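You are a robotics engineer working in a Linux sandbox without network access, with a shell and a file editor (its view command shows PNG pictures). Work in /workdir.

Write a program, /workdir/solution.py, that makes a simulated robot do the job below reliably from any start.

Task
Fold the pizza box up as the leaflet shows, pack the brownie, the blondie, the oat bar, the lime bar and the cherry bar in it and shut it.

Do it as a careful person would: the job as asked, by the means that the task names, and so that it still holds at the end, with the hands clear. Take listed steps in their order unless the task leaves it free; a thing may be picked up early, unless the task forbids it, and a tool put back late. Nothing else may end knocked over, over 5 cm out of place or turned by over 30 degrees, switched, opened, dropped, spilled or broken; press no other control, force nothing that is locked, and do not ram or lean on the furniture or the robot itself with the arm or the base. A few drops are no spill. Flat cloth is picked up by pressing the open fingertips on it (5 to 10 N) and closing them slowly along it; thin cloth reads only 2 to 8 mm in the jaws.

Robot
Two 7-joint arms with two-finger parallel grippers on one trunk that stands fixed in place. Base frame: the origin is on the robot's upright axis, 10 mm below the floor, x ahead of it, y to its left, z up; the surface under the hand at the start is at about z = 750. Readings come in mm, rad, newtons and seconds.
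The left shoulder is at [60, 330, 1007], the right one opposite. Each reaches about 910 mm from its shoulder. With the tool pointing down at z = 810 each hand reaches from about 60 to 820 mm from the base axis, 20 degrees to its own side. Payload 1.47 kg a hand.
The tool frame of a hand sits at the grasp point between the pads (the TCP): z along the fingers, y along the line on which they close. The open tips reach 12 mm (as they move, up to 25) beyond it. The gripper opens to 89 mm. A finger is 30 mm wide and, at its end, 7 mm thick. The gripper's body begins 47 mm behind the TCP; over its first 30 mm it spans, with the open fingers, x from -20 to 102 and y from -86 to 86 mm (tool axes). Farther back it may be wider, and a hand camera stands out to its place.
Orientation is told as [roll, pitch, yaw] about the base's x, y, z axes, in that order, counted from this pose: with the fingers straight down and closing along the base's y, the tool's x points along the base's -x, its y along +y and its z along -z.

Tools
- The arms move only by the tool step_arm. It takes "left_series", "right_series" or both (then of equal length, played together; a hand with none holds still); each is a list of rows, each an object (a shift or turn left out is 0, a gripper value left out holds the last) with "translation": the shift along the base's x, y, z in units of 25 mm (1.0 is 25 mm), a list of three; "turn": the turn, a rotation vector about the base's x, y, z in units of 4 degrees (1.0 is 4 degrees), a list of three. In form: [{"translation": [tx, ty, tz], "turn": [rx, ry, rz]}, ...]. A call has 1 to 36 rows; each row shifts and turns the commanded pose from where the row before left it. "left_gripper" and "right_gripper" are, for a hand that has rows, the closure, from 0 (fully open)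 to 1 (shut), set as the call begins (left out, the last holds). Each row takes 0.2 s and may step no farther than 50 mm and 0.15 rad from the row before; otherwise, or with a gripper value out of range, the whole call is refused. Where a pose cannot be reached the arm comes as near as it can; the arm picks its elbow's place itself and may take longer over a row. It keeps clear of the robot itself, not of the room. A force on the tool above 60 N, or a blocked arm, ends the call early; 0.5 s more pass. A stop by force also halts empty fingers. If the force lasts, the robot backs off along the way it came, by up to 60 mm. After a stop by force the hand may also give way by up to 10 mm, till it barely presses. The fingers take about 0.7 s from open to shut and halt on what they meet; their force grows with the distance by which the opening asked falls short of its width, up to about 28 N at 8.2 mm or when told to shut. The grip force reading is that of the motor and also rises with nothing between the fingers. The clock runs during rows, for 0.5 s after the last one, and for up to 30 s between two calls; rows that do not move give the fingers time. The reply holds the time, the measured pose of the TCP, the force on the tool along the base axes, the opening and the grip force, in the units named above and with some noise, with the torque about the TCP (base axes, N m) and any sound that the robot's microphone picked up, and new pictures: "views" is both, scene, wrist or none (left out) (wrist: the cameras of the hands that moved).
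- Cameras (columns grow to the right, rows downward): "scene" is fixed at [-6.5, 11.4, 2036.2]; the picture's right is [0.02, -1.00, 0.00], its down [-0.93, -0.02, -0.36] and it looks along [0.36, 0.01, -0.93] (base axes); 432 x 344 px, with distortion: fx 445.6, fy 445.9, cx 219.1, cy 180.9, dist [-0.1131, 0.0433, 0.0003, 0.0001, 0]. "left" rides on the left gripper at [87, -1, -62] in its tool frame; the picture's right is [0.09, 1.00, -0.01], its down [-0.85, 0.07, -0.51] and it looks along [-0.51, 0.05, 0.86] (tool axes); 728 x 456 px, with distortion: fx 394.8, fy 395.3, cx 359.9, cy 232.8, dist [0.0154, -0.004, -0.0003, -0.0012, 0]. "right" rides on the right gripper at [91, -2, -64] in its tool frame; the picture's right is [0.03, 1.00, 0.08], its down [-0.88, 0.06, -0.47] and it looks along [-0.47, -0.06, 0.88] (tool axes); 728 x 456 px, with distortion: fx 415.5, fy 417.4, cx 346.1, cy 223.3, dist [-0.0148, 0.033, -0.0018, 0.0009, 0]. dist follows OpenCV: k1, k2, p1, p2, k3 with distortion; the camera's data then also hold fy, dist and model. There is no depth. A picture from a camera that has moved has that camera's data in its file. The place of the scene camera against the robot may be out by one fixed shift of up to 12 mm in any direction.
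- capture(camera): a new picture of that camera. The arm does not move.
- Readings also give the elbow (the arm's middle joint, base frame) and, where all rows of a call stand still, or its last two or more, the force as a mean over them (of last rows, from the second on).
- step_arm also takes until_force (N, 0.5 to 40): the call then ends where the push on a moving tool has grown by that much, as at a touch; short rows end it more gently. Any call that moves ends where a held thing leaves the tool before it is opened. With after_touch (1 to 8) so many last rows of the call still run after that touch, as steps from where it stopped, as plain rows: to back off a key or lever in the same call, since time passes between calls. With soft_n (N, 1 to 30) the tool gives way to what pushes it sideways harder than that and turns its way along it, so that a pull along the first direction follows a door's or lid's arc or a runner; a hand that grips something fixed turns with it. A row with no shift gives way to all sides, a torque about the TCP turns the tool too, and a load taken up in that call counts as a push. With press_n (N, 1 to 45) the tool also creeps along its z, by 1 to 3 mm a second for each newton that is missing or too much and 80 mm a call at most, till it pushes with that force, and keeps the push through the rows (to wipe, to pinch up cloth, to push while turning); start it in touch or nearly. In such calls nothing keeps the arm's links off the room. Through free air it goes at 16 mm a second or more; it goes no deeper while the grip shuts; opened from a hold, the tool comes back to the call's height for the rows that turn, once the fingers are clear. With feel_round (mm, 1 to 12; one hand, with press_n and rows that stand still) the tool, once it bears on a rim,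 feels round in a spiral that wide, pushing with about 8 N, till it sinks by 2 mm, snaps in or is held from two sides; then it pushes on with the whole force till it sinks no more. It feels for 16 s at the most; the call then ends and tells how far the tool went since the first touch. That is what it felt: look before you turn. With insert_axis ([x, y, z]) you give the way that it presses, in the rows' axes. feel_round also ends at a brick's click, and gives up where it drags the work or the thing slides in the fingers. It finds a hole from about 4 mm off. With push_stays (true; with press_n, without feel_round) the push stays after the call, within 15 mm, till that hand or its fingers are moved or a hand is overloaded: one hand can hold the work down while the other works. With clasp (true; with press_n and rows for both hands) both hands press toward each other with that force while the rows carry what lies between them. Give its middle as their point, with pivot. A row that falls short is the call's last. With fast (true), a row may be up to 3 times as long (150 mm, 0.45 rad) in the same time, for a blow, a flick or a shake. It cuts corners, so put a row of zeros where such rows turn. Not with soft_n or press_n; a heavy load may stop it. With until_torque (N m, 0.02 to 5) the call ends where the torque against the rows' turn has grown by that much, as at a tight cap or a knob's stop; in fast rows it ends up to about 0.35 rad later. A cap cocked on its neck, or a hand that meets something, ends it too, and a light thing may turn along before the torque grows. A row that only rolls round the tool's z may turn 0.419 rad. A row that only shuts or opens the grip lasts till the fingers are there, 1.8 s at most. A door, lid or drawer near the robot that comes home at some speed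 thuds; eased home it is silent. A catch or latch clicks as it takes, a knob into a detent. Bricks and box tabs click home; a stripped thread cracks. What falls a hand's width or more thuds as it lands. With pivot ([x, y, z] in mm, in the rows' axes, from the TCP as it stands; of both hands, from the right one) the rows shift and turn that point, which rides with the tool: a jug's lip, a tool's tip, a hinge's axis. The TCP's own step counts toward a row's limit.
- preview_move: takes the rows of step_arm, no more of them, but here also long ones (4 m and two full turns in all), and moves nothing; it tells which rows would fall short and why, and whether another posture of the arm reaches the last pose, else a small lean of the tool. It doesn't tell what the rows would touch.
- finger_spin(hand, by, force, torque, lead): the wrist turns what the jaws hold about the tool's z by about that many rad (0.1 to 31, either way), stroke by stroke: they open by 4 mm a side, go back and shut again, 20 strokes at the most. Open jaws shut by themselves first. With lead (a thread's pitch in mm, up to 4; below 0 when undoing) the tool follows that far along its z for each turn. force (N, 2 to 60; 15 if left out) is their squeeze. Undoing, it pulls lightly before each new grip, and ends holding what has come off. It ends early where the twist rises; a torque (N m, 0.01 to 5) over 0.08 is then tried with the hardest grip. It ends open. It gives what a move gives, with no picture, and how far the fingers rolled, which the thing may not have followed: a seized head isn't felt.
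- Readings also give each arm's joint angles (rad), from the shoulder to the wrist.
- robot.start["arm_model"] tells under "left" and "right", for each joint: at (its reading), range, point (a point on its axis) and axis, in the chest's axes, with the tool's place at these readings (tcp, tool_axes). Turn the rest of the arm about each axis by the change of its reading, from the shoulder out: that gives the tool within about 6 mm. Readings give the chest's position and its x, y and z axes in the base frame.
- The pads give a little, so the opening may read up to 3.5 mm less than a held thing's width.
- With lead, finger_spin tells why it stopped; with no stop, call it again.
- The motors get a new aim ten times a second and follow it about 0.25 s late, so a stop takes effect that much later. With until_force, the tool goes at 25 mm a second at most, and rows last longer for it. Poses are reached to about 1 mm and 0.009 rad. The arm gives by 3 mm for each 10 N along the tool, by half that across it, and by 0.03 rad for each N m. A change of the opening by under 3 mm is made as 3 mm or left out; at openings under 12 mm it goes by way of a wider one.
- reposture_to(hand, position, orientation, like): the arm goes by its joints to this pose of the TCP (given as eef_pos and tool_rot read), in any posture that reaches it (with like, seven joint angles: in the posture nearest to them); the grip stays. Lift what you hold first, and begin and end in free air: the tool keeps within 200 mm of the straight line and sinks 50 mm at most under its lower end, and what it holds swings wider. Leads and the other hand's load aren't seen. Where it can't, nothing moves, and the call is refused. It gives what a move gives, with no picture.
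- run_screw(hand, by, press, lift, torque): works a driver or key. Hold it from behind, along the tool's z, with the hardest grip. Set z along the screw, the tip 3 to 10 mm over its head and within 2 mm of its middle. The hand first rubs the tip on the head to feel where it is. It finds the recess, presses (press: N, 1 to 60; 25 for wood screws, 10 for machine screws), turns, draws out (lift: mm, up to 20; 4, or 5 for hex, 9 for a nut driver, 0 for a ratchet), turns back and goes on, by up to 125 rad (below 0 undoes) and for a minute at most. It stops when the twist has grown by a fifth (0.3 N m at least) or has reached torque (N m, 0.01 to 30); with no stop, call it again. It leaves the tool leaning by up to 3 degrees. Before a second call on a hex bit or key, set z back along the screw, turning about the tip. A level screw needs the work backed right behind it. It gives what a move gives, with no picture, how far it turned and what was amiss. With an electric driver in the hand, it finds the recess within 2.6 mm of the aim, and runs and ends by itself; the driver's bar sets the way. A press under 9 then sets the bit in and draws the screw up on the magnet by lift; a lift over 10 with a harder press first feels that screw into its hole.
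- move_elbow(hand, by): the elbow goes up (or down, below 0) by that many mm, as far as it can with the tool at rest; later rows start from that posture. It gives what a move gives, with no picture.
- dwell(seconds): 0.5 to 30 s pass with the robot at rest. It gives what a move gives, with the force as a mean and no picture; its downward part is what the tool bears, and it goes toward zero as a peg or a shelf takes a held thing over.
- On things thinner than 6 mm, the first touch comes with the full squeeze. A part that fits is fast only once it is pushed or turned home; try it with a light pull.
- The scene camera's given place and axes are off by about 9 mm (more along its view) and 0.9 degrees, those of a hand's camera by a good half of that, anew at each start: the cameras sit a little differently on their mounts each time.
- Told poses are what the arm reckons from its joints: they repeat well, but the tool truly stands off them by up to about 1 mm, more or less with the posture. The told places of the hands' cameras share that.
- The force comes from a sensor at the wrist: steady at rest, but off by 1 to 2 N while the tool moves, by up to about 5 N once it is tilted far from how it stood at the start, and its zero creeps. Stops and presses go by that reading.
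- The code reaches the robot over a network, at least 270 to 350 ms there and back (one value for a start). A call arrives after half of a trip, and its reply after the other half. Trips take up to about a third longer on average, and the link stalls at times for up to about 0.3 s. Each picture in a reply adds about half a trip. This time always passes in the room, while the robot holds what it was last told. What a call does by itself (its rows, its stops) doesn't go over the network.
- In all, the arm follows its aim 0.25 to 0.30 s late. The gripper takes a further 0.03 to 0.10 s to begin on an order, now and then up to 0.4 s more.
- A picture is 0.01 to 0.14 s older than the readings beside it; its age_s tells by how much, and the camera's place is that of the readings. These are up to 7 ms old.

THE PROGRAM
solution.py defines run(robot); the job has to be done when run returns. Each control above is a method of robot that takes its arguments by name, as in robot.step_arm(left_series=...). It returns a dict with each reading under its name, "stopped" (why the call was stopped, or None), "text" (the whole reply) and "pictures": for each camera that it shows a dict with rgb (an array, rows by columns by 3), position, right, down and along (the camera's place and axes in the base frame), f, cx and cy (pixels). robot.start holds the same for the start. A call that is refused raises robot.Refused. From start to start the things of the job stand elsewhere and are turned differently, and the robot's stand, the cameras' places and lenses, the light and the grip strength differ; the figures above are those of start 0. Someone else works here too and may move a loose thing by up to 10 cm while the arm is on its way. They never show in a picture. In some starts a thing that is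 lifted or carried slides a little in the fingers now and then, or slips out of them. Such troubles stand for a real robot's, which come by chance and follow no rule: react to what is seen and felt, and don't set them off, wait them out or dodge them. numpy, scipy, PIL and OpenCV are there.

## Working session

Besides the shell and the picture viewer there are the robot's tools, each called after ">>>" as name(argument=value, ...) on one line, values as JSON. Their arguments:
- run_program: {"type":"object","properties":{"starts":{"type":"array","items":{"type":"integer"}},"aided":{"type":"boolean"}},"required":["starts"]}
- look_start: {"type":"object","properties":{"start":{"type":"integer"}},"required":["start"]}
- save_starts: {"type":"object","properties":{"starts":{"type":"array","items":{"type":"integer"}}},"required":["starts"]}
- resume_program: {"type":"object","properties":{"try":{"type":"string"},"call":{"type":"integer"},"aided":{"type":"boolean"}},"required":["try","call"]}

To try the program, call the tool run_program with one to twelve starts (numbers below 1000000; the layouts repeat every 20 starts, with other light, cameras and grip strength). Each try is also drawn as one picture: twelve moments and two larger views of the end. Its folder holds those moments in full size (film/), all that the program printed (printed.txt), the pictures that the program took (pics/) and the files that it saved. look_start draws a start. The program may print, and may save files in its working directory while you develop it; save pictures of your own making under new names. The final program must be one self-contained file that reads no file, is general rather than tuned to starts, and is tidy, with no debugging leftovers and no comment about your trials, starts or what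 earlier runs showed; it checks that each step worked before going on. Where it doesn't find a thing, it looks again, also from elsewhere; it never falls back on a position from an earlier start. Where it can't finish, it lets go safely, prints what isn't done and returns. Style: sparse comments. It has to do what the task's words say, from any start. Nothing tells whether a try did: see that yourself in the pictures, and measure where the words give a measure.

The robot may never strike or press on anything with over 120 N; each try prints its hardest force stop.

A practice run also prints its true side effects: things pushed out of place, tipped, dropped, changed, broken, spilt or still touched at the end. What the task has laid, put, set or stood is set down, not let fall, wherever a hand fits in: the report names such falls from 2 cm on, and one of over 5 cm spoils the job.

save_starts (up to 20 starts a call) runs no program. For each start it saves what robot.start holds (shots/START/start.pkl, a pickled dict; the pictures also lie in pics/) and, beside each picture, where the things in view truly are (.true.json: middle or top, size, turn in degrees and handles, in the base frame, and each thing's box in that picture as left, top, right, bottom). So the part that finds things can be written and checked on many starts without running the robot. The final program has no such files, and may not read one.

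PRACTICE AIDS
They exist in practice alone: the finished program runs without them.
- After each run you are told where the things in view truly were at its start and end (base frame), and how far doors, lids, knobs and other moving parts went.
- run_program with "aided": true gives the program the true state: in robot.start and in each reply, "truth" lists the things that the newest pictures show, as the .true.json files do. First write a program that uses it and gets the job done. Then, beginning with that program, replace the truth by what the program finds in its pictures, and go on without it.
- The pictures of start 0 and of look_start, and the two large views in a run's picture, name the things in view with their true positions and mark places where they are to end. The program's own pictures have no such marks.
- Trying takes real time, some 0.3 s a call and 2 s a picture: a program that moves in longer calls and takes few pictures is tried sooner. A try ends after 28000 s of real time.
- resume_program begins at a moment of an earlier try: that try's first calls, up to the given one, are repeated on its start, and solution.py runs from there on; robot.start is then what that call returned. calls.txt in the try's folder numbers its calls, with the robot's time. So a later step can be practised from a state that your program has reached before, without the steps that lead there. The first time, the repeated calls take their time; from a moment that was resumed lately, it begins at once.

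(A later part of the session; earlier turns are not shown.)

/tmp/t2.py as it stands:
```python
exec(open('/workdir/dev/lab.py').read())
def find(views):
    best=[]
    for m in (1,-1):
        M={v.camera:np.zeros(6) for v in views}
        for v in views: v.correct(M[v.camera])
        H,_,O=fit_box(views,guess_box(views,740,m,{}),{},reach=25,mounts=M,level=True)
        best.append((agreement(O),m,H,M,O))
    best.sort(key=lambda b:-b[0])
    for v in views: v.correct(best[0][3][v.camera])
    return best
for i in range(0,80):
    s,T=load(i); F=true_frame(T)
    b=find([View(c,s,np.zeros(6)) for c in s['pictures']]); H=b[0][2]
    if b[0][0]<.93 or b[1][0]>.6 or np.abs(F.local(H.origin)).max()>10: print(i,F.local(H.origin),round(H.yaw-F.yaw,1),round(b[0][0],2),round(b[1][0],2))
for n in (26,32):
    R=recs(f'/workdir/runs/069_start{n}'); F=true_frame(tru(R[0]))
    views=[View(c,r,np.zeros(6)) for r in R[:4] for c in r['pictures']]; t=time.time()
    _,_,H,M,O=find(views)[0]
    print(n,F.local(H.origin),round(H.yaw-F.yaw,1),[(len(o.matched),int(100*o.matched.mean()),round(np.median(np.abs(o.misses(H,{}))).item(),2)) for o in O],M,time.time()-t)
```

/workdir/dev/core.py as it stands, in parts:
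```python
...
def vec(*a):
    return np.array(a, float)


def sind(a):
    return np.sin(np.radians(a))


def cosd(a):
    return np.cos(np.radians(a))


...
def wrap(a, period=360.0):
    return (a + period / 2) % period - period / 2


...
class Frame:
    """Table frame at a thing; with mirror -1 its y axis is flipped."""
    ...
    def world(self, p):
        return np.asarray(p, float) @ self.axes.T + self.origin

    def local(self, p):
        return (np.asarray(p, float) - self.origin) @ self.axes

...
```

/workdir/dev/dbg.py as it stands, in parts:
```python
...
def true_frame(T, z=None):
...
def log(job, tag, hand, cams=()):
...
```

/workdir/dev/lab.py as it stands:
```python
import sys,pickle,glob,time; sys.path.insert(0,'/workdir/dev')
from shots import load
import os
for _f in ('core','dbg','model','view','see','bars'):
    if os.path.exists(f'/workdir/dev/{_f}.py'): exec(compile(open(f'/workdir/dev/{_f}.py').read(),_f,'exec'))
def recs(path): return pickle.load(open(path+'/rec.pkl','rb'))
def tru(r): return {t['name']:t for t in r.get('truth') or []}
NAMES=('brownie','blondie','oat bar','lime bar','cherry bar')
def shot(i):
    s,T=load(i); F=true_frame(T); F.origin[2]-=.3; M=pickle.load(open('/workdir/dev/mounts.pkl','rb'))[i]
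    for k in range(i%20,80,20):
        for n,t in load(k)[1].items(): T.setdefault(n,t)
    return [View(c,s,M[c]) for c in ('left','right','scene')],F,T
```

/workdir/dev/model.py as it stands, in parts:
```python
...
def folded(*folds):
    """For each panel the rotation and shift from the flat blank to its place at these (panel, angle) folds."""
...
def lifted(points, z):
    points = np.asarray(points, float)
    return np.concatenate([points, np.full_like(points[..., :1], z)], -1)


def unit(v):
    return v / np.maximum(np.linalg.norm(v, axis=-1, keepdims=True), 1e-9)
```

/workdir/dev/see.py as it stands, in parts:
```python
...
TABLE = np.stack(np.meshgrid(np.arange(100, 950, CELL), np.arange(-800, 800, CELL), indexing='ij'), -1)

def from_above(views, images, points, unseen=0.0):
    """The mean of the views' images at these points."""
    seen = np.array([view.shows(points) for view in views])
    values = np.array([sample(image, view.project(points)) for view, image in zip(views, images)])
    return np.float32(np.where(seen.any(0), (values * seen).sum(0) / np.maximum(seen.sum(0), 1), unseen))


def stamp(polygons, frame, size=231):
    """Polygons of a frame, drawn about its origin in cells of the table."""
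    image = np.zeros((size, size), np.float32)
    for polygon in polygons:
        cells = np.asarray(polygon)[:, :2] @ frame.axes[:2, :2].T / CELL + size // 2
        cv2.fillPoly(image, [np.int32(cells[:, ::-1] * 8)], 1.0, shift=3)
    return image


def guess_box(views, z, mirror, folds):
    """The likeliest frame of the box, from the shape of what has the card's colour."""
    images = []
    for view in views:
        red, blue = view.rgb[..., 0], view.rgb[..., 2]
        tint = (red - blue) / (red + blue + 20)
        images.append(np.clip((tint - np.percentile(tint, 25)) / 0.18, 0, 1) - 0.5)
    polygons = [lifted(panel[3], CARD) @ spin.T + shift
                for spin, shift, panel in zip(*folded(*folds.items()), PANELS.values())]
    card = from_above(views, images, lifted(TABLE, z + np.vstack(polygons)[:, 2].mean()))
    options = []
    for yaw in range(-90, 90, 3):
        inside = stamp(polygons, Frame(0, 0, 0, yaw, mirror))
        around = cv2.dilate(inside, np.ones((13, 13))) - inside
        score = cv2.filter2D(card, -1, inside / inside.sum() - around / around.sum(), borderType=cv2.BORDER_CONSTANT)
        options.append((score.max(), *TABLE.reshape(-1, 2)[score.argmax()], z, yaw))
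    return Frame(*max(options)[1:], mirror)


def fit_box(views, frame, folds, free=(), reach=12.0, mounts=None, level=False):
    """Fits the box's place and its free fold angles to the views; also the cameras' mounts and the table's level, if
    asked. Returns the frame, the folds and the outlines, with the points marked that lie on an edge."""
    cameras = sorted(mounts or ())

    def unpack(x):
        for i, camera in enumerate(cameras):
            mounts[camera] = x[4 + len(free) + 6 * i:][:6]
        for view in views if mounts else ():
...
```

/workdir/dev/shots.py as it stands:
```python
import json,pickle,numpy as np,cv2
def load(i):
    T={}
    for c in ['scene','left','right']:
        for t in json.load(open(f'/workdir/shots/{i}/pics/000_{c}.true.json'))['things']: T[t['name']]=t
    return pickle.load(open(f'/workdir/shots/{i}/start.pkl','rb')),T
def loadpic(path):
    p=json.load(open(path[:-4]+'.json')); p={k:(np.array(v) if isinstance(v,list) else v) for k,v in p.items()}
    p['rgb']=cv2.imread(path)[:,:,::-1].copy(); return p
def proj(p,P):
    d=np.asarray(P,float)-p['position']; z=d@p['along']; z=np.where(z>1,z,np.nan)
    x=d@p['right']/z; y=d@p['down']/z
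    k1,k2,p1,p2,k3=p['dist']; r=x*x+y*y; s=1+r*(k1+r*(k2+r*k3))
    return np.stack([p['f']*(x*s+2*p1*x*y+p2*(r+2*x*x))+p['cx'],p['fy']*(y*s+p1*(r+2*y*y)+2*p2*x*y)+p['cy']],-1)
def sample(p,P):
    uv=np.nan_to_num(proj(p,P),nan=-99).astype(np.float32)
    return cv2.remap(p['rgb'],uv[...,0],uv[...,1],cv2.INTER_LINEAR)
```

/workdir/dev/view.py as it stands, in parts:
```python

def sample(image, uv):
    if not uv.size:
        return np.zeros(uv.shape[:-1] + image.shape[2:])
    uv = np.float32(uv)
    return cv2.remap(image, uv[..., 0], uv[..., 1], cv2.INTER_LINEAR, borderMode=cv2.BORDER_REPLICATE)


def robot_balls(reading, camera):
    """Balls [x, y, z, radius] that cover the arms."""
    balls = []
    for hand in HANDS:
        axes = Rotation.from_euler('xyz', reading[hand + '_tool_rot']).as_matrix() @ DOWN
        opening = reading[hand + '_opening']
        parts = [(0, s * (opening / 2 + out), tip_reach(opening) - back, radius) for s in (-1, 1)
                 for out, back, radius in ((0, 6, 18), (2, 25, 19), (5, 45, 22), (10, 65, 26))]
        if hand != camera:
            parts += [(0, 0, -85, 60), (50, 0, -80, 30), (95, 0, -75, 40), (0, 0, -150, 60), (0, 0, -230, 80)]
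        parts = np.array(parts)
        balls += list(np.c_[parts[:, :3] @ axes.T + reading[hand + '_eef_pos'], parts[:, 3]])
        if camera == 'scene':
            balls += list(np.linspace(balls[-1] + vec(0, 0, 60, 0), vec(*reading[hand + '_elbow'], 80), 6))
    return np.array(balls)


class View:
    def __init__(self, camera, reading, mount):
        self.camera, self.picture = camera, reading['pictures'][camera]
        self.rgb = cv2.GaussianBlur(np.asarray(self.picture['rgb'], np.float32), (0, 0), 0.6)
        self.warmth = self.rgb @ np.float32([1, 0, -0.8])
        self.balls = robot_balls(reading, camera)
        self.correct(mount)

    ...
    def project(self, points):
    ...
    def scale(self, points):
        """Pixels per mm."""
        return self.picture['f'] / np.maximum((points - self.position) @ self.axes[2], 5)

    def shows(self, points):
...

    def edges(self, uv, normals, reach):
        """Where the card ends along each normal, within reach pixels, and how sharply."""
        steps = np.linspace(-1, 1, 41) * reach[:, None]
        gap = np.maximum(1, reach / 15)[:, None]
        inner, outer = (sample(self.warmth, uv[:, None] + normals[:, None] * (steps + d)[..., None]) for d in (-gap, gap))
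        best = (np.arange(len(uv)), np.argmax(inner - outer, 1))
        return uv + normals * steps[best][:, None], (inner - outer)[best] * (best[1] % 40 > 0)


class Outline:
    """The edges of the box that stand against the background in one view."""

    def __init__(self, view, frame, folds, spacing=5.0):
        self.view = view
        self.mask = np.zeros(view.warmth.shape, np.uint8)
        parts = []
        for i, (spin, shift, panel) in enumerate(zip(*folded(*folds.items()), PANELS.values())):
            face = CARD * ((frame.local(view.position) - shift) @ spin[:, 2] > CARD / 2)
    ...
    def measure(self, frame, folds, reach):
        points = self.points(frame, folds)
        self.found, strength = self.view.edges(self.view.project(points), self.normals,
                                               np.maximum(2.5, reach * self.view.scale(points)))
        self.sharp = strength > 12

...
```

View /workdir/v/b.png

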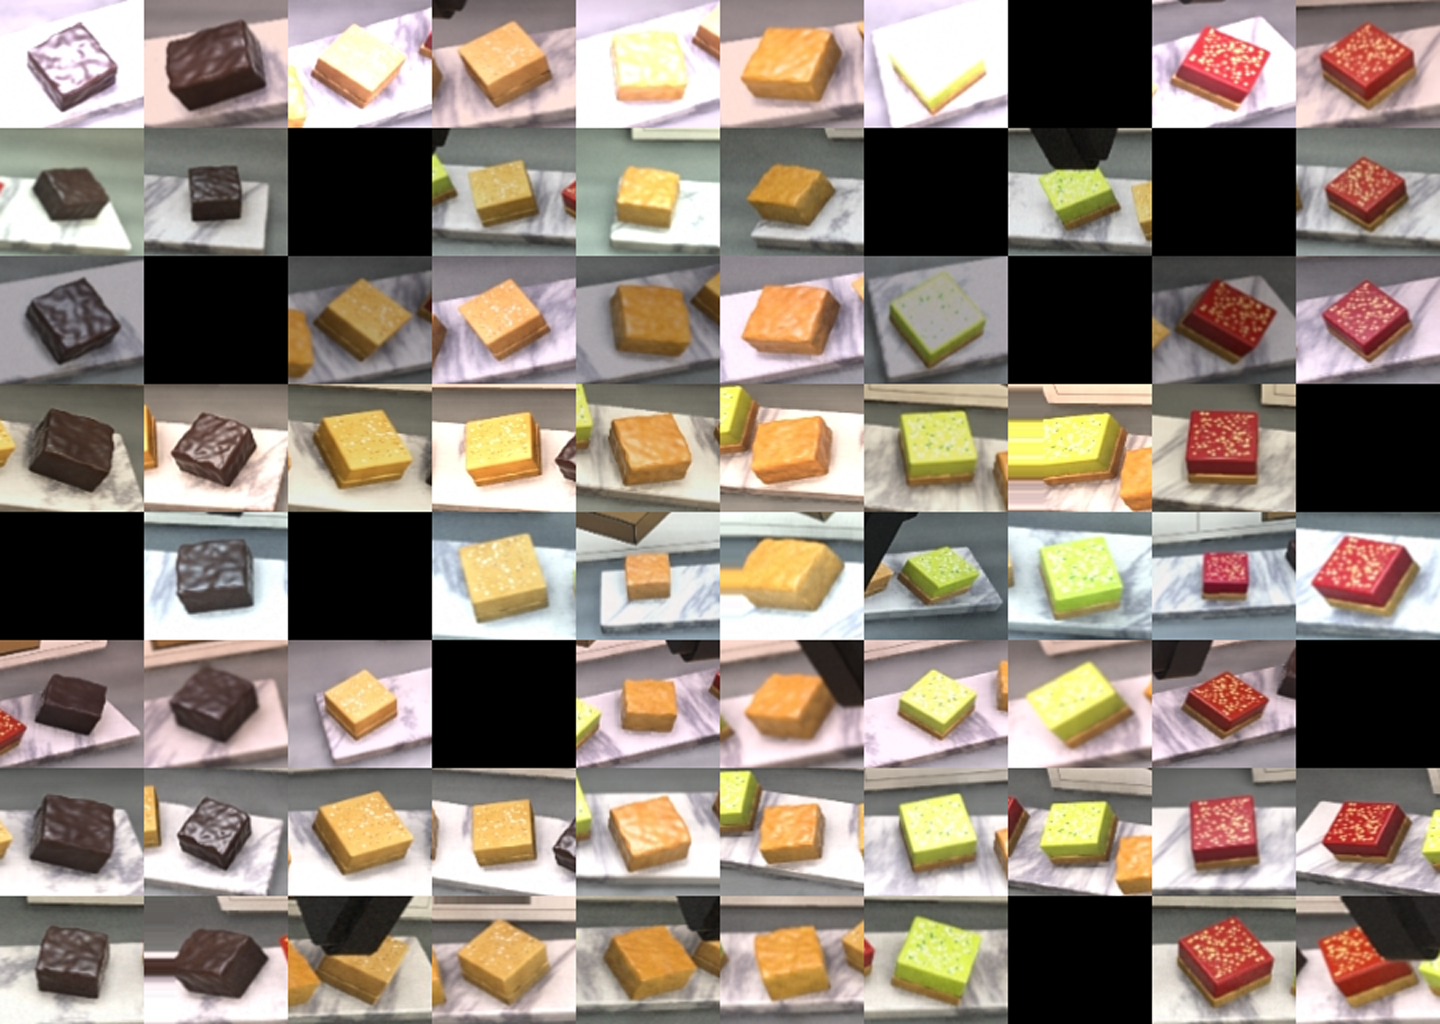

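```bash
cd /workdir && python3 - <<'EOF'
s=open('dev/view.py').read()
a=s.index("    def edges(self, uv"); b=s.index("class Outline")
s=s[:a].rstrip()+"\n\n\n"+s[b:]
s=s.replace('''def robot_balls''','''def edges(image, uv, normals, reach):
    """Where the image drops most along each normal, within reach pixels, and by how much."""
    steps = np.linspace(-1, 1, 41) * reach[:, None]
    gap = np.maximum(1, reach / 15)[:, None]
    inner, outer = (sample(image, uv[:, None] + normals[:, None] * (steps + d)[..., None]) for d in (-gap, gap))
    best = (np.arange(len(uv)), np.argmax(inner - outer, 1))
    return uv + normals * steps[best][:, None], (inner - outer)[best] * (best[1] % 40 > 0)


def robot_balls''')
s=s.replace('''self.view.edges(self.view.project(points), self.normals,
                                               np.maximum''','''edges(self.view.warmth, self.view.project(points), self.normals,
                                     np.maximum''')
s=s.replace('''        self.balls = robot''','''        self.light = np.log(self.rgb.mean(2) + 15)
        self.cake = np.log(self.rgb[..., :2].max(2) + 30) - 2 * np.log(self.rgb[..., 2] + 30)
        self.balls = robot''')
open('dev/view.py','w').write(s)
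EOF
cat > dev/bars.py <<'EOF'


SLAB_HEIGHT = 12.0
SQUARE = vec((1, -1), (1, 1), (-1, 1), (-1, -1)) / 2


class Block:
    """An upright cuboid: a bar, or the top of the slab."""

    def __init__(self, x, y, z, yaw, size):
        self.frame, self.size = Frame(x, y, z, yaw), vec(*size)
        self.place, self.quality = self.frame.origin, 0.0

    def footprint(self, margin=0.0):
        return self.frame.world(lifted(SQUARE * (self.size[:2] + 2 * margin), 0))[:, :2]

    def distance(self, points):
        return np.max(np.abs(self.frame.local(lifted(points[..., :2], 0))[..., :2]) - self.size[:2] / 2, -1)

    def silhouette(self, view):
        """Points of the visible outline, as fractions of the size, and the outward normals in the picture."""
        corners = np.vstack([lifted(SQUARE, 0), lifted(SQUARE, 1)])
        uv = view.project(self.frame.world(corners * self.size))
        hull = cv2.convexHull(np.float32(uv), returnPoints=False)[:, 0]
        points, normals = [np.zeros((0, 3))], [np.zeros((0, 2))]
        for a, b in zip(hull, np.roll(hull, -1)):
            count = int(min(np.linalg.norm(uv[b] - uv[a]) / view.scale(self.place) / 4, 60))
            points.append(np.linspace(corners[a], corners[b], count + 2)[1:-1])
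            normals.append(np.tile(unit((uv[b] - uv[a])[::-1] * (1, -1)), (count, 1)))
        points, normals = np.vstack(points), np.vstack(normals)
        seen = view.shows(self.frame.world(points * self.size))
        return points[seen], normals[seen]


def fit_block(views, images, make, prior, spread, reach, contrast):
    """Fits the numbers from which make builds a block to the edges in the images."""

    def misses(x):
        block = make(*x)
        return np.concatenate([np.sum((view.project(block.frame.world(points * block.size)) - found) * normals, 1)
                               for view, points, normals, found, _ in marks])

    def residuals(x, scale):
        m = misses(x)
        return np.r_[weight * m / np.hypot(m, scale), (x - prior) / spread]

    x = prior = vec(*prior)
    for span in (reach, reach * 0.7, reach * 0.4, 2.5):
        block, marks = make(*x), []
        for view, image in zip(views, images):
            points, normals = block.silhouette(view)
            at = block.frame.world(points * block.size)
            marks.append((view, points, normals, *edges(image, view.project(at), normals, np.maximum(3, span * view.scale(at)))))
        weight = np.clip(np.concatenate([m[4] for m in marks]) / contrast - 0.3, 0, 1)
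        x = least_squares(residuals, x, args=(span * 0.5,), method='lm', ftol=1e-3).x
    block = make(*x)
    tolerance = np.concatenate([np.full(len(m[1]), max(1.0, 1.3 * m[0].scale(block.place))) for m in marks])
    block.quality = np.sum(weight * (np.abs(misses(x)) < tolerance)) / (len(weight) + 8)
    return block


def fit_bar(views, place, yaws=(0, 30, 60)):
    def make(x, y, yaw, width, height):
        return Block(x, y, place[2], yaw, (width, width, height))

    fits = [fit_block(views, [v.cake for v in views], make, (*place[:2], yaw, 44.5, 22), (40, 40, 90, 2.5, 2.5), 10, 0.15)
            for yaw in yaws]
    return max(fits, key=lambda bar: bar.quality)


def bar_spots(views, z, allowed, count):
    """The places that look most like a bar from above."""
    cake = from_above(views, [v.cake - np.median(v.cake) for v in views], lifted(TABLE, z + 12))
    soft = cv2.blur(cake, (3, 3))
    ring = [np.roll(soft, (round(12 * cosd(a)), round(12 * sind(a))), (0, 1)) for a in range(0, 360, 20)]
    score = (cv2.blur(cake, (10, 10)) - np.percentile(ring, 70, axis=0)) * allowed
    spots = []
    while len(spots) < count and score.max() > 0.15:
        spots.append(TABLE.reshape(-1, 2)[score.argmax()])
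        score[np.linalg.norm(TABLE - spots[-1], axis=-1) < 38] = 0
    return spots


def fit_slab(views, bars, z):
    places = np.float32([bar.place[:2] for bar in bars])
    dx, dy, x, y = cv2.fitLine(places, cv2.DIST_L1, 0, 0.01, 0.01)[:, 0]
    middle = vec(x, y) + vec(dx, dy) * np.mean((places - (x, y)) @ (dx, dy))

    def make(x, y, yaw, length, width):
        return Block(x, y, z + SLAB_HEIGHT, yaw, (width, length, 0))

    yaw = wrap(np.degrees(np.arctan2(dy, dx)) - 90, 180)
    return fit_block(views, [v.light for v in views], make, (*middle, yaw, 425, 75), (30, 30, 10, 20, 2), 30, 0.1)
EOF
cat > /tmp/t4.py <<'EOF'
exec(open('/workdir/dev/lab.py').read())
E={n:[] for n in NAMES}
for i in range(int(sys.argv[1]),int(sys.argv[2])):
    V,F,T=shot(i); z=F.origin[2]; t=time.time()
    L=F.local(lifted(TABLE,z))
    spots=bar_spots(V,z+12,(L[...,0]>100)&(np.abs(TABLE[...,1])<550),9)
    B=sorted([fit_bar(V,vec(*p,z+12)) for p in spots],key=lambda b:-b.quality)
    ok=[]
    for b in B:
        n=min(NAMES,key=lambda n:np.linalg.norm(b.place[:2]-T[n]['centre'][:2])); d=b.place[:2]-T[n]['centre'][:2]
        ok.append(np.hypot(*d)<8)
        if ok[-1]: E[n].append([*d,wrap(b.frame.yaw-T[n]['yaw'],90),b.size[0]-T[n]['size'][0],b.size[2]-T[n]['size'][2]])
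    S=fit_slab(V,B[:5],z)
    if i<20 or not all(ok[:5]) or B[4].quality<.6 or B[5].quality>.5: print(i,' '.join('%d%s'%(100*b.quality,'' if o else '*') for b,o in zip(B[:7],ok)),'slab',S.place[:2],round(S.frame.yaw,1),S.size[:2],round(S.quality,2))
for n in NAMES: print(n,len(E[n]),np.mean(E[n],0),np.std(E[n],0),np.abs(E[n]).max(0))
print(time.time()-t)
EOF
python3 /tmp/t4.py 0 80
```

```text
0 78 65 58 55* 31* 30* 28* slab [739.  -52.8] -35.9 [ 75.6 460.4] 0.16
1 90 87 83 82 35* 35* 34* slab [613.1   8.8] 14.1 [ 73.4 406.8] 0.86
2 90 88 88 82 67 50* 38* slab [706.6  -5.9] 9.7 [ 76.6 439.7] 0.82
3 88 85 83 78 44* 42* 39* slab [625.1   7.1] -12.8 [ 75.6 426.3] 0.82
4 88 84 76 69 36* 30* 27* slab [698.2 -16.9] 2.1 [ 72.2 410.2] 0.79
5 83 81 80 44* 35* 33* 33* slab [616.  -17.5] -1.1 [ 72.4 392.1] 0.87
6 92 89 88 86 84 55* 44* slab [675.5  -4.3] 3.3 [ 77.2 416.6] 0.83
7 90 89 87 87 36* 29* 25* slab [714.7 -53.4] -5.5 [ 72.3 419.5] 0.7
8 91 85 85 82 82 32* 28* slab [608.3  21. ] -8.8 [ 71.5 433.8] 0.85
9 92 87 87 40* 36* 28* 24* slab [675.3  25.1] 77.0 [ 76.3 426.4] 0.07
10 76 61 60 59 47* 37* 27* slab [697.   -0.4] 1.1 [ 76.1 415.1] 0.7
11 91 85 82 69 49* 30* 29* slab [579.5  -3.3] -8.6 [ 72.3 447.3] 0.84
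12 92 92 84 82 42* 30* 28* slab [628.7 -17.9] 16.2 [ 74.5 423.6] 0.7
13 80 72 70 66 33* 32* 24* slab [631.1 -22.8] -8.1 [ 70.6 384.6] 0.76
14 86 81 77 65 50* 44* 34* slab [615.5  12.3] 7.9 [ 74.1 426.5] 0.67
15 85 84 81 39* 33* 32* 31* slab [676.7 183.7] 40.5 [ 73.5 423.5] 0.11
16 93 90 87 85 75 48* 33* slab [641.5 -10.9] -10.9 [ 71.1 436.2] 0.82
17 89 86 84 77 43* 35* 31* slab [727.9  66.4] 16.0 [ 74.9 440.1] 0.75
18 91 89 87 78 76 49* 46* slab [671.2 -39. ] 0.4 [ 73.1 439.1] 0.82
19 90 88 84 82 68 28* 28* slab [756.8 -16.8] 0.2 [ 75.9 443.2] 0.88
20 90 84 81 35* 34* 32* 29* slab [602.5 -55.3] -0.7 [ 79.3 426.5] 0.63
21 93 87 84 44* 42* 33* 32* slab [664.6 -13. ] 33.6 [ 75.2 393.3] 0.11
22 90 88 88 85 84 53* 42* slab [707.   -5.7] 9.6 [ 77.1 439.8] 0.83
23 90 88 85 84 42* 39* 36* slab [628.   19.7] -12.8 [ 75.5 399.8] 0.89
24 83 71 70 44* 44* 32* 31* slab [786.7 -87.4] -39.1 [ 74.8 425.7] 0.1
25 86 86 83 74 36* 33* 31* slab [615.4 -36.5] -1.1 [ 72.3 430.9] 0.74
26 91 87 83 65* 52* 48* 42* slab [752.6  -7.9] 36.9 [ 75.5 415.2] 0.13
27 91 88 84 42* 34* 28* 10* slab [773.8   2.3] 12.2 [ 75.6 423.3] 0.14
28 90 89 88 81 41* 36* 30* slab [607.9  20.6] -8.8 [ 71.1 434.1] 0.87
29 90 87 86 85 50* 36* 26* slab [668.6   5.4] 47.8 [ 74.8 413.7] 0.12
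30 90 84 82 69 63* 33* 25* slab [697.2 -13.2] 1.3 [ 75.6 439.1] 0.84
31 86 82 80 75 35* 34* 33* slab [706.9 -39.1] 42.8 [ 74.  434.2] 0.13
32 86 85 74 42* 36* 33* 32* slab [705.5  81.4] -60.6 [ 75.8 428.3] 0.05
33 93 92 88 61* 52* 40* 40* slab [ 680.3 -130.9] 81.9 [ 76.7 433.4] 0.22
34 84 84 82 80 40* 30* 26* slab [617.1   0.1] 7.8 [ 74.2 422.5] 0.67
35 88 83 80 77 40* 38* 38* slab [681.9 142. ] 32.9 [ 72.8 430.5] 0.17
37 91 91 84 82 74 55* 50* slab [727.6  66.3] 16.0 [ 74.5 439.4] 0.85
38 91 90 85 80 64* 44* 43* slab [671.5 -39. ] 0.6 [ 72.5 439.7] 0.84
39 84 84 82 65 36* 32* 27* slab [756.7 -16.9] 0.1 [ 76.  443.1] 0.85
40 87 85 84 71 55* 36* 34* slab [602.6 -54.5] -0.6 [ 78.6 425.4] 0.72
41 89 86 83 80 39* 33* 19* slab [625.9 -43.8] 14.1 [ 73.7 423.1] 0.61
43 65 64 62 59 40* 34* 33* slab [627.9  19.6] -12.8 [ 75.5 399.5] 0.59
44 88 86 85 76 54* 44* 38* slab [698.4  -6.6] 2.0 [ 72.6 431.5] 0.83
45 88 87 84 83 50* 41* 40* slab [615.9 -17. ] -1.0 [ 72.5 392.6] 0.85
46 89 85 85 82 52* 46* 40* slab [675.3  -3.8] 3.3 [ 77.8 415.9] 0.85
48 89 86 39* 36* 33* 33* 32* slab [723.  -10.6] -37.3 [ 75.4 429.1] 0.13
49 90 88 86 84* 70 39* 34* slab [609.3  55.7] -6.5 [ 72.5 400.6] 0.76
50 90 80 75 75 41* 38* 21* slab [697.1 -12.9] 0.9 [ 75.3 438.8] 0.83
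51 91 90 85 84 81 50* 34* slab [579.3  -3.1] -8.7 [ 72.1 446.5] 0.87
52 93 92 92 89 88 59* 39* slab [611.7  39.5] 16.3 [ 74.2 432.9] 0.94
53 92 91 89 61* 47* 37* 29* slab [698.  -87.9] -70.1 [ 74.9 421.3] 0.14
55 80 71 58* 47* 45* 41* 32* slab [766.8 172.3] 62.4 [ 74.3 407.6] 0.1
56 88 84 77 76 39* 34* 32* slab [637.5 -33.8] -10.9 [ 71. 387.] 0.79
57 88 82 74 71 57* 56* 54 slab [721.5  92. ] 15.7 [ 74.1 391.1] 0.73
58 93 91 89 54* 52* 44* 42* slab [777.9 -64. ] 45.7 [ 74.4 412.6] 0.1
59 81 80 69 45* 37* 30* 28* slab [797.5 -30.9] -14.9 [ 73.9 428.5] 0.17
60 90 86 83 82 68 54* 37* slab [ 601.9 -118.6] -0.6 [ 78.8 403.3] 0.85
61 88 86 83 79 48* 28* 27* slab [615.7  -3.4] 14.1 [ 73.3 430.4] 0.7
62 88 85 85 78 50* 47* 46* slab [708.6 -16.8] 9.7 [ 76.4 419. ] 0.8
63 88 86 83 71 31* 30* 28* slab [628.3  19.7] -12.8 [ 75.7 400.2] 0.87
64 89 88 78 76 51* 42* 40* slab [699.8 -73.3] 2.1 [ 72.4 422.8] 0.61
66 92 89 85 80 78 53* 31* slab [675.3  -3.8] 3.3 [ 77.6 415.3] 0.87
68 93 88 83 74 40* 37* 36* slab [607.2  11.4] -8.7 [ 71.2 413.6] 0.85
69 89 89 85 52* 38* 37* 36* slab [710.8 -20.3] 31.5 [ 73.7 415.7] 0.14
70 91 81 79 78 76 55* 40* slab [697.1 -12.2] 1.1 [ 75.1 438.8] 0.87
71 89 81 35* 35* 35* 34* 23* slab [709.5  13.7] -2.0 [ 77.8 421.6] 0.55
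72 94 93 90 80 47* 46* 30* slab [629.3 -19.1] 16.3 [ 74.1 422.8] 0.74
73 91 88 87 86 39* 36* 32* slab [628.  -37.6] -8.0 [ 69.9 427.2] 0.73
74 82 81 73 37* 34* 32* 30* slab [663.2 -44.1] 23.4 [ 74.7 418.7] 0.13
75 89 85 73 39* 36* 28* 27* slab [688.2 153.6] 26.7 [ 75.1 450.4] 0.1
76 90 84 81 50* 37* 37* 36* slab [ 721.7 -100.1] 32.8 [ 73.1 413. ] 0.11
78 90 88 80 80 43* 37* 36* slab [671.5 -38.4] 0.7 [ 72.7 438.7] 0.81
79 83 82 80 74 58* 25* 21* slab [756.6 -16.7] 0.2 [ 76.5 441.8] 0.83
brownie 39 [ 0.2 -0.   0.2 -3.8 -1.8] [0.8 0.9 0.7 1.1 0.8] [3.7 3.4 1.9 5.4 3.6]
blondie 75 [-0.  -0.2  0.1 -1.6  0.3] [0.7 0.9 0.8 0.7 1.2] [2.5 3.3 3.  2.9 4.2]
oat bar 80 [-0.   0.   0.4 -3.8 -1.1] [0.7 0.7 0.8 0.6 0.9] [2.  1.8 3.  5.2 2.5]
lime bar 47 [ 0.2 -0.1  0.2 -1.1  0.3] [0.7 0.9 1.  0.8 0.9] [1.7 2.8 3.7 2.8 2.9]
cherry bar 76 [-0.1 -0.1 -0.1 -2.  -0.8] [0.9 0.7 0.5 0.8 1.1] [3.9 2.1 1.6 3.4 4.6]
0.9410717487335205
```

```bash
cd /workdir && cat > /tmp/t5.py <<'EOF'
exec(open('/workdir/dev/lab.py').read())
rows=[]
for i in (9,26,48,71):
    V,F,T=shot(i); z=F.origin[2]; P=lifted(TABLE,z+24)
    rgb=np.dstack([from_above(V,[v.rgb[...,k].copy() for v in V],P) for k in (2,1,0)]).astype(np.uint8)
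    cake=from_above(V,[v.cake-np.median(v.cake) for v in V],P)
    L=F.local(P)
    im=cv2.cvtColor(np.uint8(np.clip(cake*70+110,0,255)),cv2.COLOR_GRAY2BGR)
    for p in bar_spots(V,z+12,(L[...,0]>100)&(np.abs(TABLE[...,1])<550),9): cv2.circle(im,(int((p[1]+800)/4),int((p[0]-100)/4)),2,(0,0,255),-1)
    rows.append(np.hstack([rgb[::-1,::-1],im[::-1,::-1]])[:140])
cv2.imwrite('/workdir/v/b.png',cv2.resize(np.vstack(rows),None,fx=1.7,fy=1.7))
EOF
python3 /tmp/t5.py
```

```text
(no output)
```

View /workdir/v/b.png

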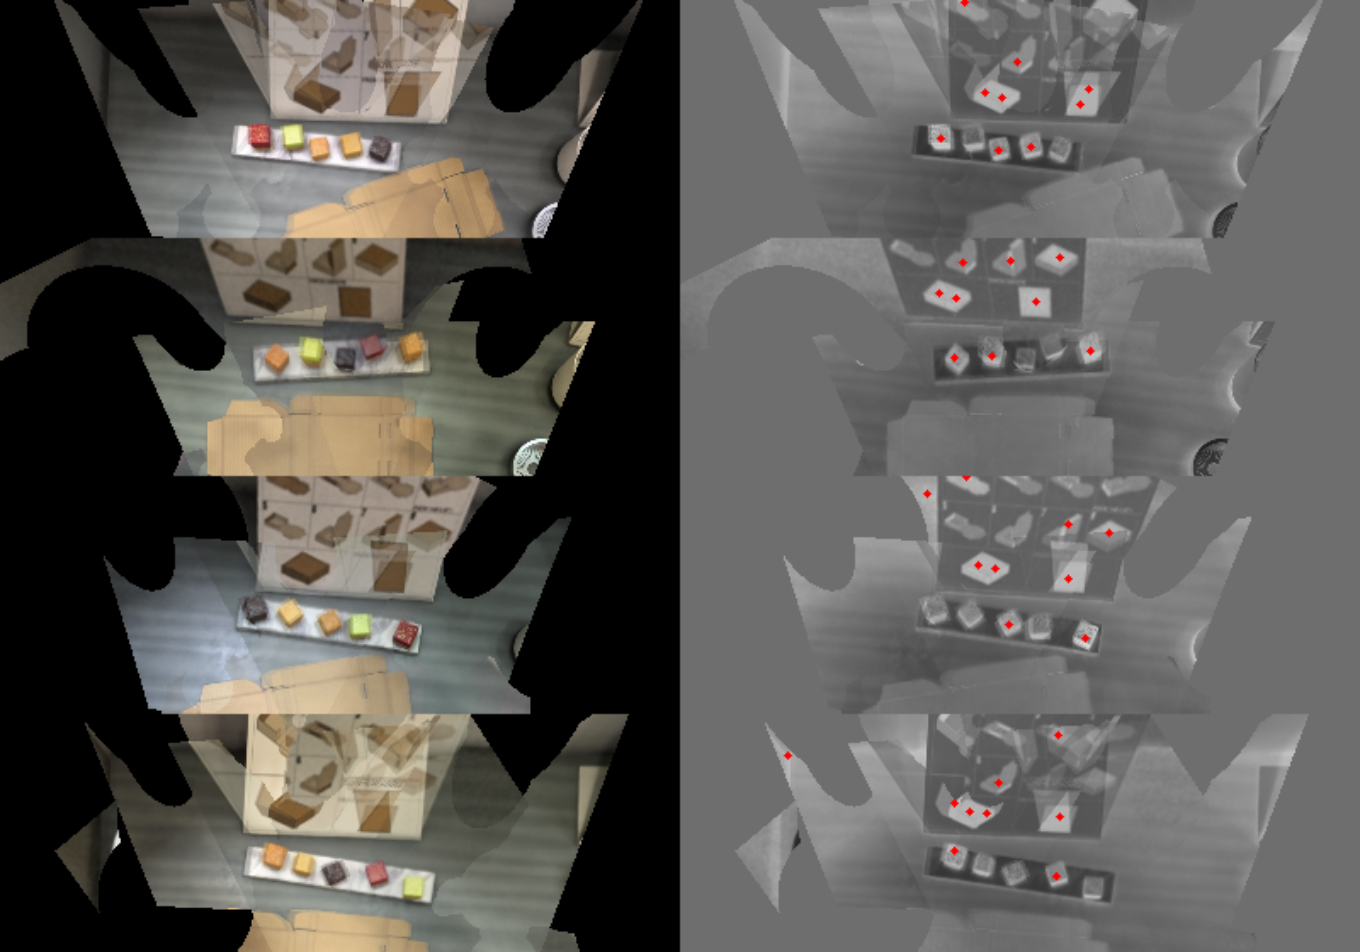

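```bash
cd /workdir && python3 - <<'EOF'
s=open('dev/see.py').read()
a=s.index("def from_above"); b=s.index("def stamp")
s=s[:a]+'''def from_above(views, z, measure):
    """The mean over the views of measure(colours), taken on the table's cells at height z."""
    points, total, count = lifted(TABLE, z), 0.0, 0
    for view in views:
        seen = view.shows(points)
        total, count = total + measure(sample(view.rgb, view.project(points))) * seen, count + seen
    return np.float32(total / np.maximum(count, 1))


def slopes(image, blur):
    return np.array(np.gradient(cv2.GaussianBlur(image, (0, 0), blur))) * 2.5 * blur


'''+s[b:]
a=s.index("def guess_box"); b=s.index("def fit_box")
s=s[:a]+'''def search(views, z, feature, polygons, mirror=1, blur=1.5, allowed=True):
    """The frame in which the polygons' joint outline lies best on steps of the feature."""
    field = from_above(views, z, lambda rgb: np.tanh(slopes(feature(rgb), 1.0)))
    options = []
    for yaw in np.arange(-90, 90, 2.0):
        kernel = slopes(stamp(polygons, Frame(0, 0, 0, yaw, mirror)), blur)
        score = allowed * sum(cv2.filter2D(f, -1, k, borderType=cv2.BORDER_CONSTANT) for f, k in zip(field, kernel))
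        options.append((score.max(), *TABLE.reshape(-1, 2)[score.argmax()], z, yaw))
    return Frame(*max(options)[1:], mirror)


def box_polygons(folds):
    return [lifted(panel[3], CARD) @ spin.T + shift for spin, shift, panel in zip(*folded(*folds.items()), PANELS.values())]


def guess_box(views, z, mirror, folds):
    polygons = box_polygons(folds)
    frame = search(views, z + np.median(np.vstack(polygons)[:, 2]), lambda rgb: 6 * tint(rgb), polygons, mirror, 2.5)
    frame.origin[2] = z
    return frame


'''+s[b:]
open('dev/see.py','w').write(s)
s=open('dev/view.py').read()
s=s.replace('''        self.light = np.log(self.rgb.mean(2) + 15)
        self.cake = np.log(self.rgb[..., :2].max(2) + 30) - 2 * np.log(self.rgb[..., 2] + 30)
''','')
s=s.replace('''def sample(''','''def tint(rgb):
    return (rgb[..., 0] - rgb[..., 2]) / (rgb[..., 0] + rgb[..., 2] + 20)


def light(rgb):
    return np.log(rgb.mean(-1) + 15)


def cake(rgb):
    """High for all that is dark or has a strong warm colour, low for marble and steel."""
    return rgb[..., :2].max(-1) - 2 * rgb[..., 2]


def sample(''')
open('dev/view.py','w').write(s)
s=open('dev/bars.py').read()
a=s.index("def fit_bar(")
s=s[:a]+'''def fit_bar(views, place):
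    def make(x, y, yaw, width, height):
        return Block(x, y, place[2], yaw, (width, width, height))

    images = [cake(view.rgb) for view in views]
    fits = [fit_block(views, images, make, (*place[:2], yaw, 43.5, 22), (40, 40, 90, 2.5, 2.5), 10, 15) for yaw in (0, 30, 60)]
    return max(fits, key=lambda bar: bar.quality)


def bar_spots(views, z, allowed, count):
    """The places that look most like a bar from above."""
    cakes = from_above(views, z + 12, lambda rgb: cake(rgb) / np.percentile(rgb, 90) + 0.5)
    soft = cv2.blur(cakes, (3, 3))
    ring = [np.roll(soft, (round(9 * cosd(a)), round(9 * sind(a))), (0, 1)) for a in range(0, 360, 20)]
    score = (cv2.blur(cakes, (9, 9)) - np.percentile(ring, (30, 75), axis=0).mean(0)) * allowed
    spots = []
    while len(spots) < count and score.max() > 0.08:
        spots.append(TABLE.reshape(-1, 2)[score.argmax()])
        score[np.linalg.norm(TABLE - spots[-1], axis=-1) < 38] = 0
    return spots


def find_slab(views, box):
    def make(x, y, yaw, length, width):
        return Block(x, y, z, yaw, (width, length, 0))

    z = box.origin[2] + SLAB_HEIGHT
    rough = search(views, z, lambda rgb: 5 * light(rgb), [SQUARE * (74, 420)], blur=1.0,
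                   allowed=TABLE[..., 0] > box.origin[0])
    return fit_block(views, [light(view.rgb) for view in views], make, (*rough.origin[:2], rough.yaw, 420, 74),
                     (30, 30, 10, 30, 3), 30, 0.1)
'''
open('dev/bars.py','w').write(s)
EOF
cat > /tmp/t4.py <<'EOF'
exec(open('/workdir/dev/lab.py').read())
E={n:[] for n in NAMES}; SL={}
for i in range(int(sys.argv[1]),int(sys.argv[2])):
    V,F,T=shot(i); z=F.origin[2]; t=time.time()
    S=find_slab(V,F); SL.setdefault(i%20,[]).append([*S.place[:2],S.frame.yaw,*S.size[:2],100*S.quality])
    spots=bar_spots(V,z+12,S.distance(TABLE)<0,6)
    B=sorted([fit_bar(V,vec(*p,z+12)) for p in spots],key=lambda b:-b.quality)
    ok=[]
    for b in B:
        n=min(NAMES,key=lambda n:np.linalg.norm(b.place[:2]-T[n]['centre'][:2])); d=b.place[:2]-T[n]['centre'][:2]
        ok.append(np.hypot(*d)<8)
        if ok[-1]: E[n].append([*d,wrap(b.frame.yaw-T[n]['yaw'],90),b.size[0]-T[n]['size'][0],b.size[2]-T[n]['size'][2]])
    if len(B)<5 or not all(ok[:5]) or B[4].quality<.6 or (len(B)>5 and B[5].quality>.4): print(i,' '.join('%d%s'%(100*b.quality,'' if o else '*') for b,o in zip(B[:7],ok)),'slab',S.place[:2],round(S.frame.yaw,1),S.size[:2],round(S.quality,2))
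for n in NAMES: print(n,len(E[n]),np.mean(E[n],0),np.std(E[n],0),np.abs(E[n]).max(0))
for k,v in SL.items(): print(k,np.median(v,0),np.ptp(v,axis=0))
pickle.dump({k:np.median(v,0) for k,v in SL.items()},open('/workdir/dev/slabs.pkl','wb'))
print(time.time()-t)
EOF
python3 /tmp/t4.py 0 80 & python3 /tmp/t2.py | cut -c1-120; wait
```

```text
0 47* 43* 35* 33* 28* 25* slab [726.3  89.8] 1.8 [ 71.8 422.5] 0.35
8 94 91 86 80 25* 21* slab [616.7  75.5] -8.8 [ 71.5 417.2] 0.74
10 80 78 64 57 57 31* slab [697.3 -14.8] 1.0 [ 76.4 443.9] 0.76
13 89 79 74 71 27* 13* slab [640.4  43.3] -8.0 [ 70.6 424.1] 0.66
25 41* 36* 35* 25* 19* 19* slab [ 705.8 -681.4] 52.1 [ 72.7 425.2] 0.4
28 93 91 90 84 slab [598.1 -42.5] -8.8 [ 71.1 438.9] 0.7
32 85 83 77 75 36* 18* slab [611.6  38.9] 16.2 [ 74.1 432.2] 0.77
37 91 90 89 85 85 79 slab [727.6  66.3] 16.0 [ 74.5 439.5] 0.85
43 66 65 64 60 52 14* slab [627.9  19.5] -12.8 [ 75.4 399.5] 0.59
46 91 89 86 86 85 41* slab [675.3  -3.8] 3.3 [ 77.9 415.9] 0.85
47 92 90 82 77 24* 23* slab [724.9  56. ] -5.5 [ 73.  421.6] 0.56
48 91 87 83 81 slab [616.4  76.7] -8.7 [ 71.2 429.7] 0.72
50 91 86 83 79 73 41* slab [697.1 -12.9] 0.9 [ 75.3 438.6] 0.82
67 91 84 82 75 26* 24* slab [725.2  51.6] -5.6 [ 73.2 416.6] 0.61
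68 90 89 87 73 41* 26* slab [616.2  70.1] -8.8 [ 71.1 420.3] 0.72
73 91 91 88 87 39* 24* slab [621.7 -81. ] -8.1 [ 69.8 422. ] 0.67
brownie 74 [-0.1 -0.1  0.2 -3.2 -1.7] [0.8 0.9 0.6 0.7 0.9] [3.5 3.6 1.9 4.9 3.5]
blondie 79 [-0.3 -0.3  0.1 -1.3 -0.5] [0.7 1.  0.6 0.6 1.1] [2.3 3.2 1.9 2.3 3.8]
oat bar 78 [-0.3  0.   0.4 -3.4 -1.3] [0.7 0.7 0.7 0.5 0.8] [2.4 1.8 2.2 4.7 3.1]
lime bar 77 [-0.1 -0.3  0.  -0.9  0.1] [0.7 0.9 0.8 0.7 1. ] [1.9 3.8 4.4 2.5 2.5]
cherry bar 74 [-0.3 -0.1 -0.1 -1.4 -0.9] [0.8 0.7 0.6 0.8 1. ] [2.7 2.  2.  2.7 4.1]
0 [ 602.  -118.7   -0.6   78.7  404.8   85.3] [124.5 209.    2.5   7.5  19.2  54.4]
1 [612.9   8.8  14.1  73.5 406.5  86.1] [0.5 0.8 0.1 0.8 0.8 4.2]
2 [706.7  -5.8   9.7  76.5 439.8  82.2] [ 8.8 50.1  0.2  0.8 20.5 19. ]
3 [628.1  19.7 -12.8  75.6 400.   86.7] [ 0.4  0.2  0.1  0.3  0.7 29.5]
4 [697.5  -6.3   2.1  72.  431.6  81.7] [2.  1.1 0.2 1.  2.7 2.4]
5 [616.  -27.9  -1.   72.6 408.9  79.6] [ 90.3 664.4  53.2   1.   42.2  46.7]
6 [675.4  -3.8   3.3  77.8 415.8  85.4] [0.3 0.6 0.  0.7 1.3 3.8]
7 [722.6  23.6  -5.5  73.  419.9  73.7] [ 5.8 61.1  0.1  0.9  5.  31.8]
8 [616.3  72.8  -8.8  71.2 425.   72. ] [ 18.6 119.2   0.1   0.4  21.7   4.9]
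9 [609.1  55.6  -6.4  71.9 399.1  80.6] [0.6 0.4 0.3 0.7 2.6 7.2]
10 [697.2 -13.    1.   75.5 439.   82.9] [ 0.2  2.6  0.4  1.4  5.3 11.7]
11 [579.6  -3.2  -8.6  72.5 447.9  84.5] [ 1.8  2.6  0.2  1.8  4.4 24.4]
12 [611.9  39.4  16.3  74.2 432.8  92.5] [ 0.5  0.6  0.1  0.3  0.9 16.6]
13 [630.3 -19.8  -8.   70.1 407.1  73. ] [ 18.7 124.4   0.1   0.8  32.9  17.4]
14 [608.5  62.3   7.8  74.2 415.8  87.2] [0.3 2.  0.3 0.2 1.1 4.4]
15 [624.4 258.5  -2.9  75.6 416.2  72.9] [ 0.6 14.7  0.3  0.5 29.6  6.1]
16 [641.6 -10.3 -10.8  71.  435.8  81.6] [0.5 0.7 0.1 0.3 1.9 0.9]
17 [728.   66.4  15.9  74.5 440.1  80.7] [0.8 1.  0.3 0.7 3.  9.2]
18 [671.5 -38.7   0.6  72.7 439.   82.6] [0.3 1.3 0.3 0.5 1.6 2.3]
19 [756.7 -16.7   0.1  76.1 442.6  86.1] [0.3 0.3 0.1 0.7 1.3 5.7]
1.8789942264556885
0 [-38.5   5.9   4.2] -0.2 0.61 0.41
32 [ 9.8 -4.5 -0.1] -0.1 0.8 0.3
26 [-0.4 -0.1 -3.6] -0.1 [(197, 100, 0.16), (204, 100, 0.28), (295, 100, 0.27), (139, 100, 0.3), (138, 99, 0.56), (243, 
32 [ 0.3 -0.4 -2.5] 0.1 [(226, 100, 0.11), (322, 100, 0.24), (170, 16, 1.61), (114, 92, 0.85), (103, 100, 0.42), (198, 9
```

```bash
cd /workdir && cat >> dev/lab.py <<'EOF'
def draw(o,F,folds,scale=1):
    im=np.uint8(o.view.picture['rgb'])[:,:,::-1].copy()
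    im=cv2.resize(im,None,fx=scale,fy=scale,interpolation=cv2.INTER_AREA if scale<1 else cv2.INTER_CUBIC)
    m=getattr(o,'matched',np.ones(len(o.flat),bool))
    for p,k in zip(o.view.project(o.points(F,folds)),m): cv2.circle(im,tuple(np.int32(((p+.5)*scale-.5)*8)),9,(255,0,0) if k else (0,0,255),-1,cv2.LINE_AA,3)
    return im if o.view.camera=='scene' else im[::-1,::-1]
def sheet(ims,cols,path='/workdir/v/b.png'):
    W=max(i.shape[1] for i in ims);H=max(i.shape[0] for i in ims)
    ims=[cv2.copyMakeBorder(np.ascontiguousarray(i),0,H-i.shape[0],0,W-i.shape[1],0) for i in ims]
    while len(ims)%cols: ims.append(np.zeros_like(ims[0]))
    cv2.imwrite(path,np.vstack([np.hstack(ims[i:i+cols]) for i in range(0,len(ims),cols)]))
EOF
cat > /tmp/t5.py <<'EOF'
exec(open('/workdir/dev/lab.py').read())
s,T=load(0); F=true_frame(T); print(F.origin,F.yaw,T['pizza box'], true_frame(load(20)[1]).origin)
sheet([draw(Outline(View(c,s,np.zeros(6)),F,{}),F,{},.9 if c=='scene' else .68) for c in s['pictures']],3)
EOF
python3 /tmp/t5.py
```

```text
[399.  26. 750.] 6.177688435690101 {'name': 'pizza box', 'centre': [399.0, 26.0, 751.0], 'size': [173.0, 183.0, 3.0], 'yaw': 6.0, 'tilt': 0, 'foot_top_z': [750.0, 753.0], 'box': [612, -22, 738, 164]} [399.   26.2 750. ]
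```

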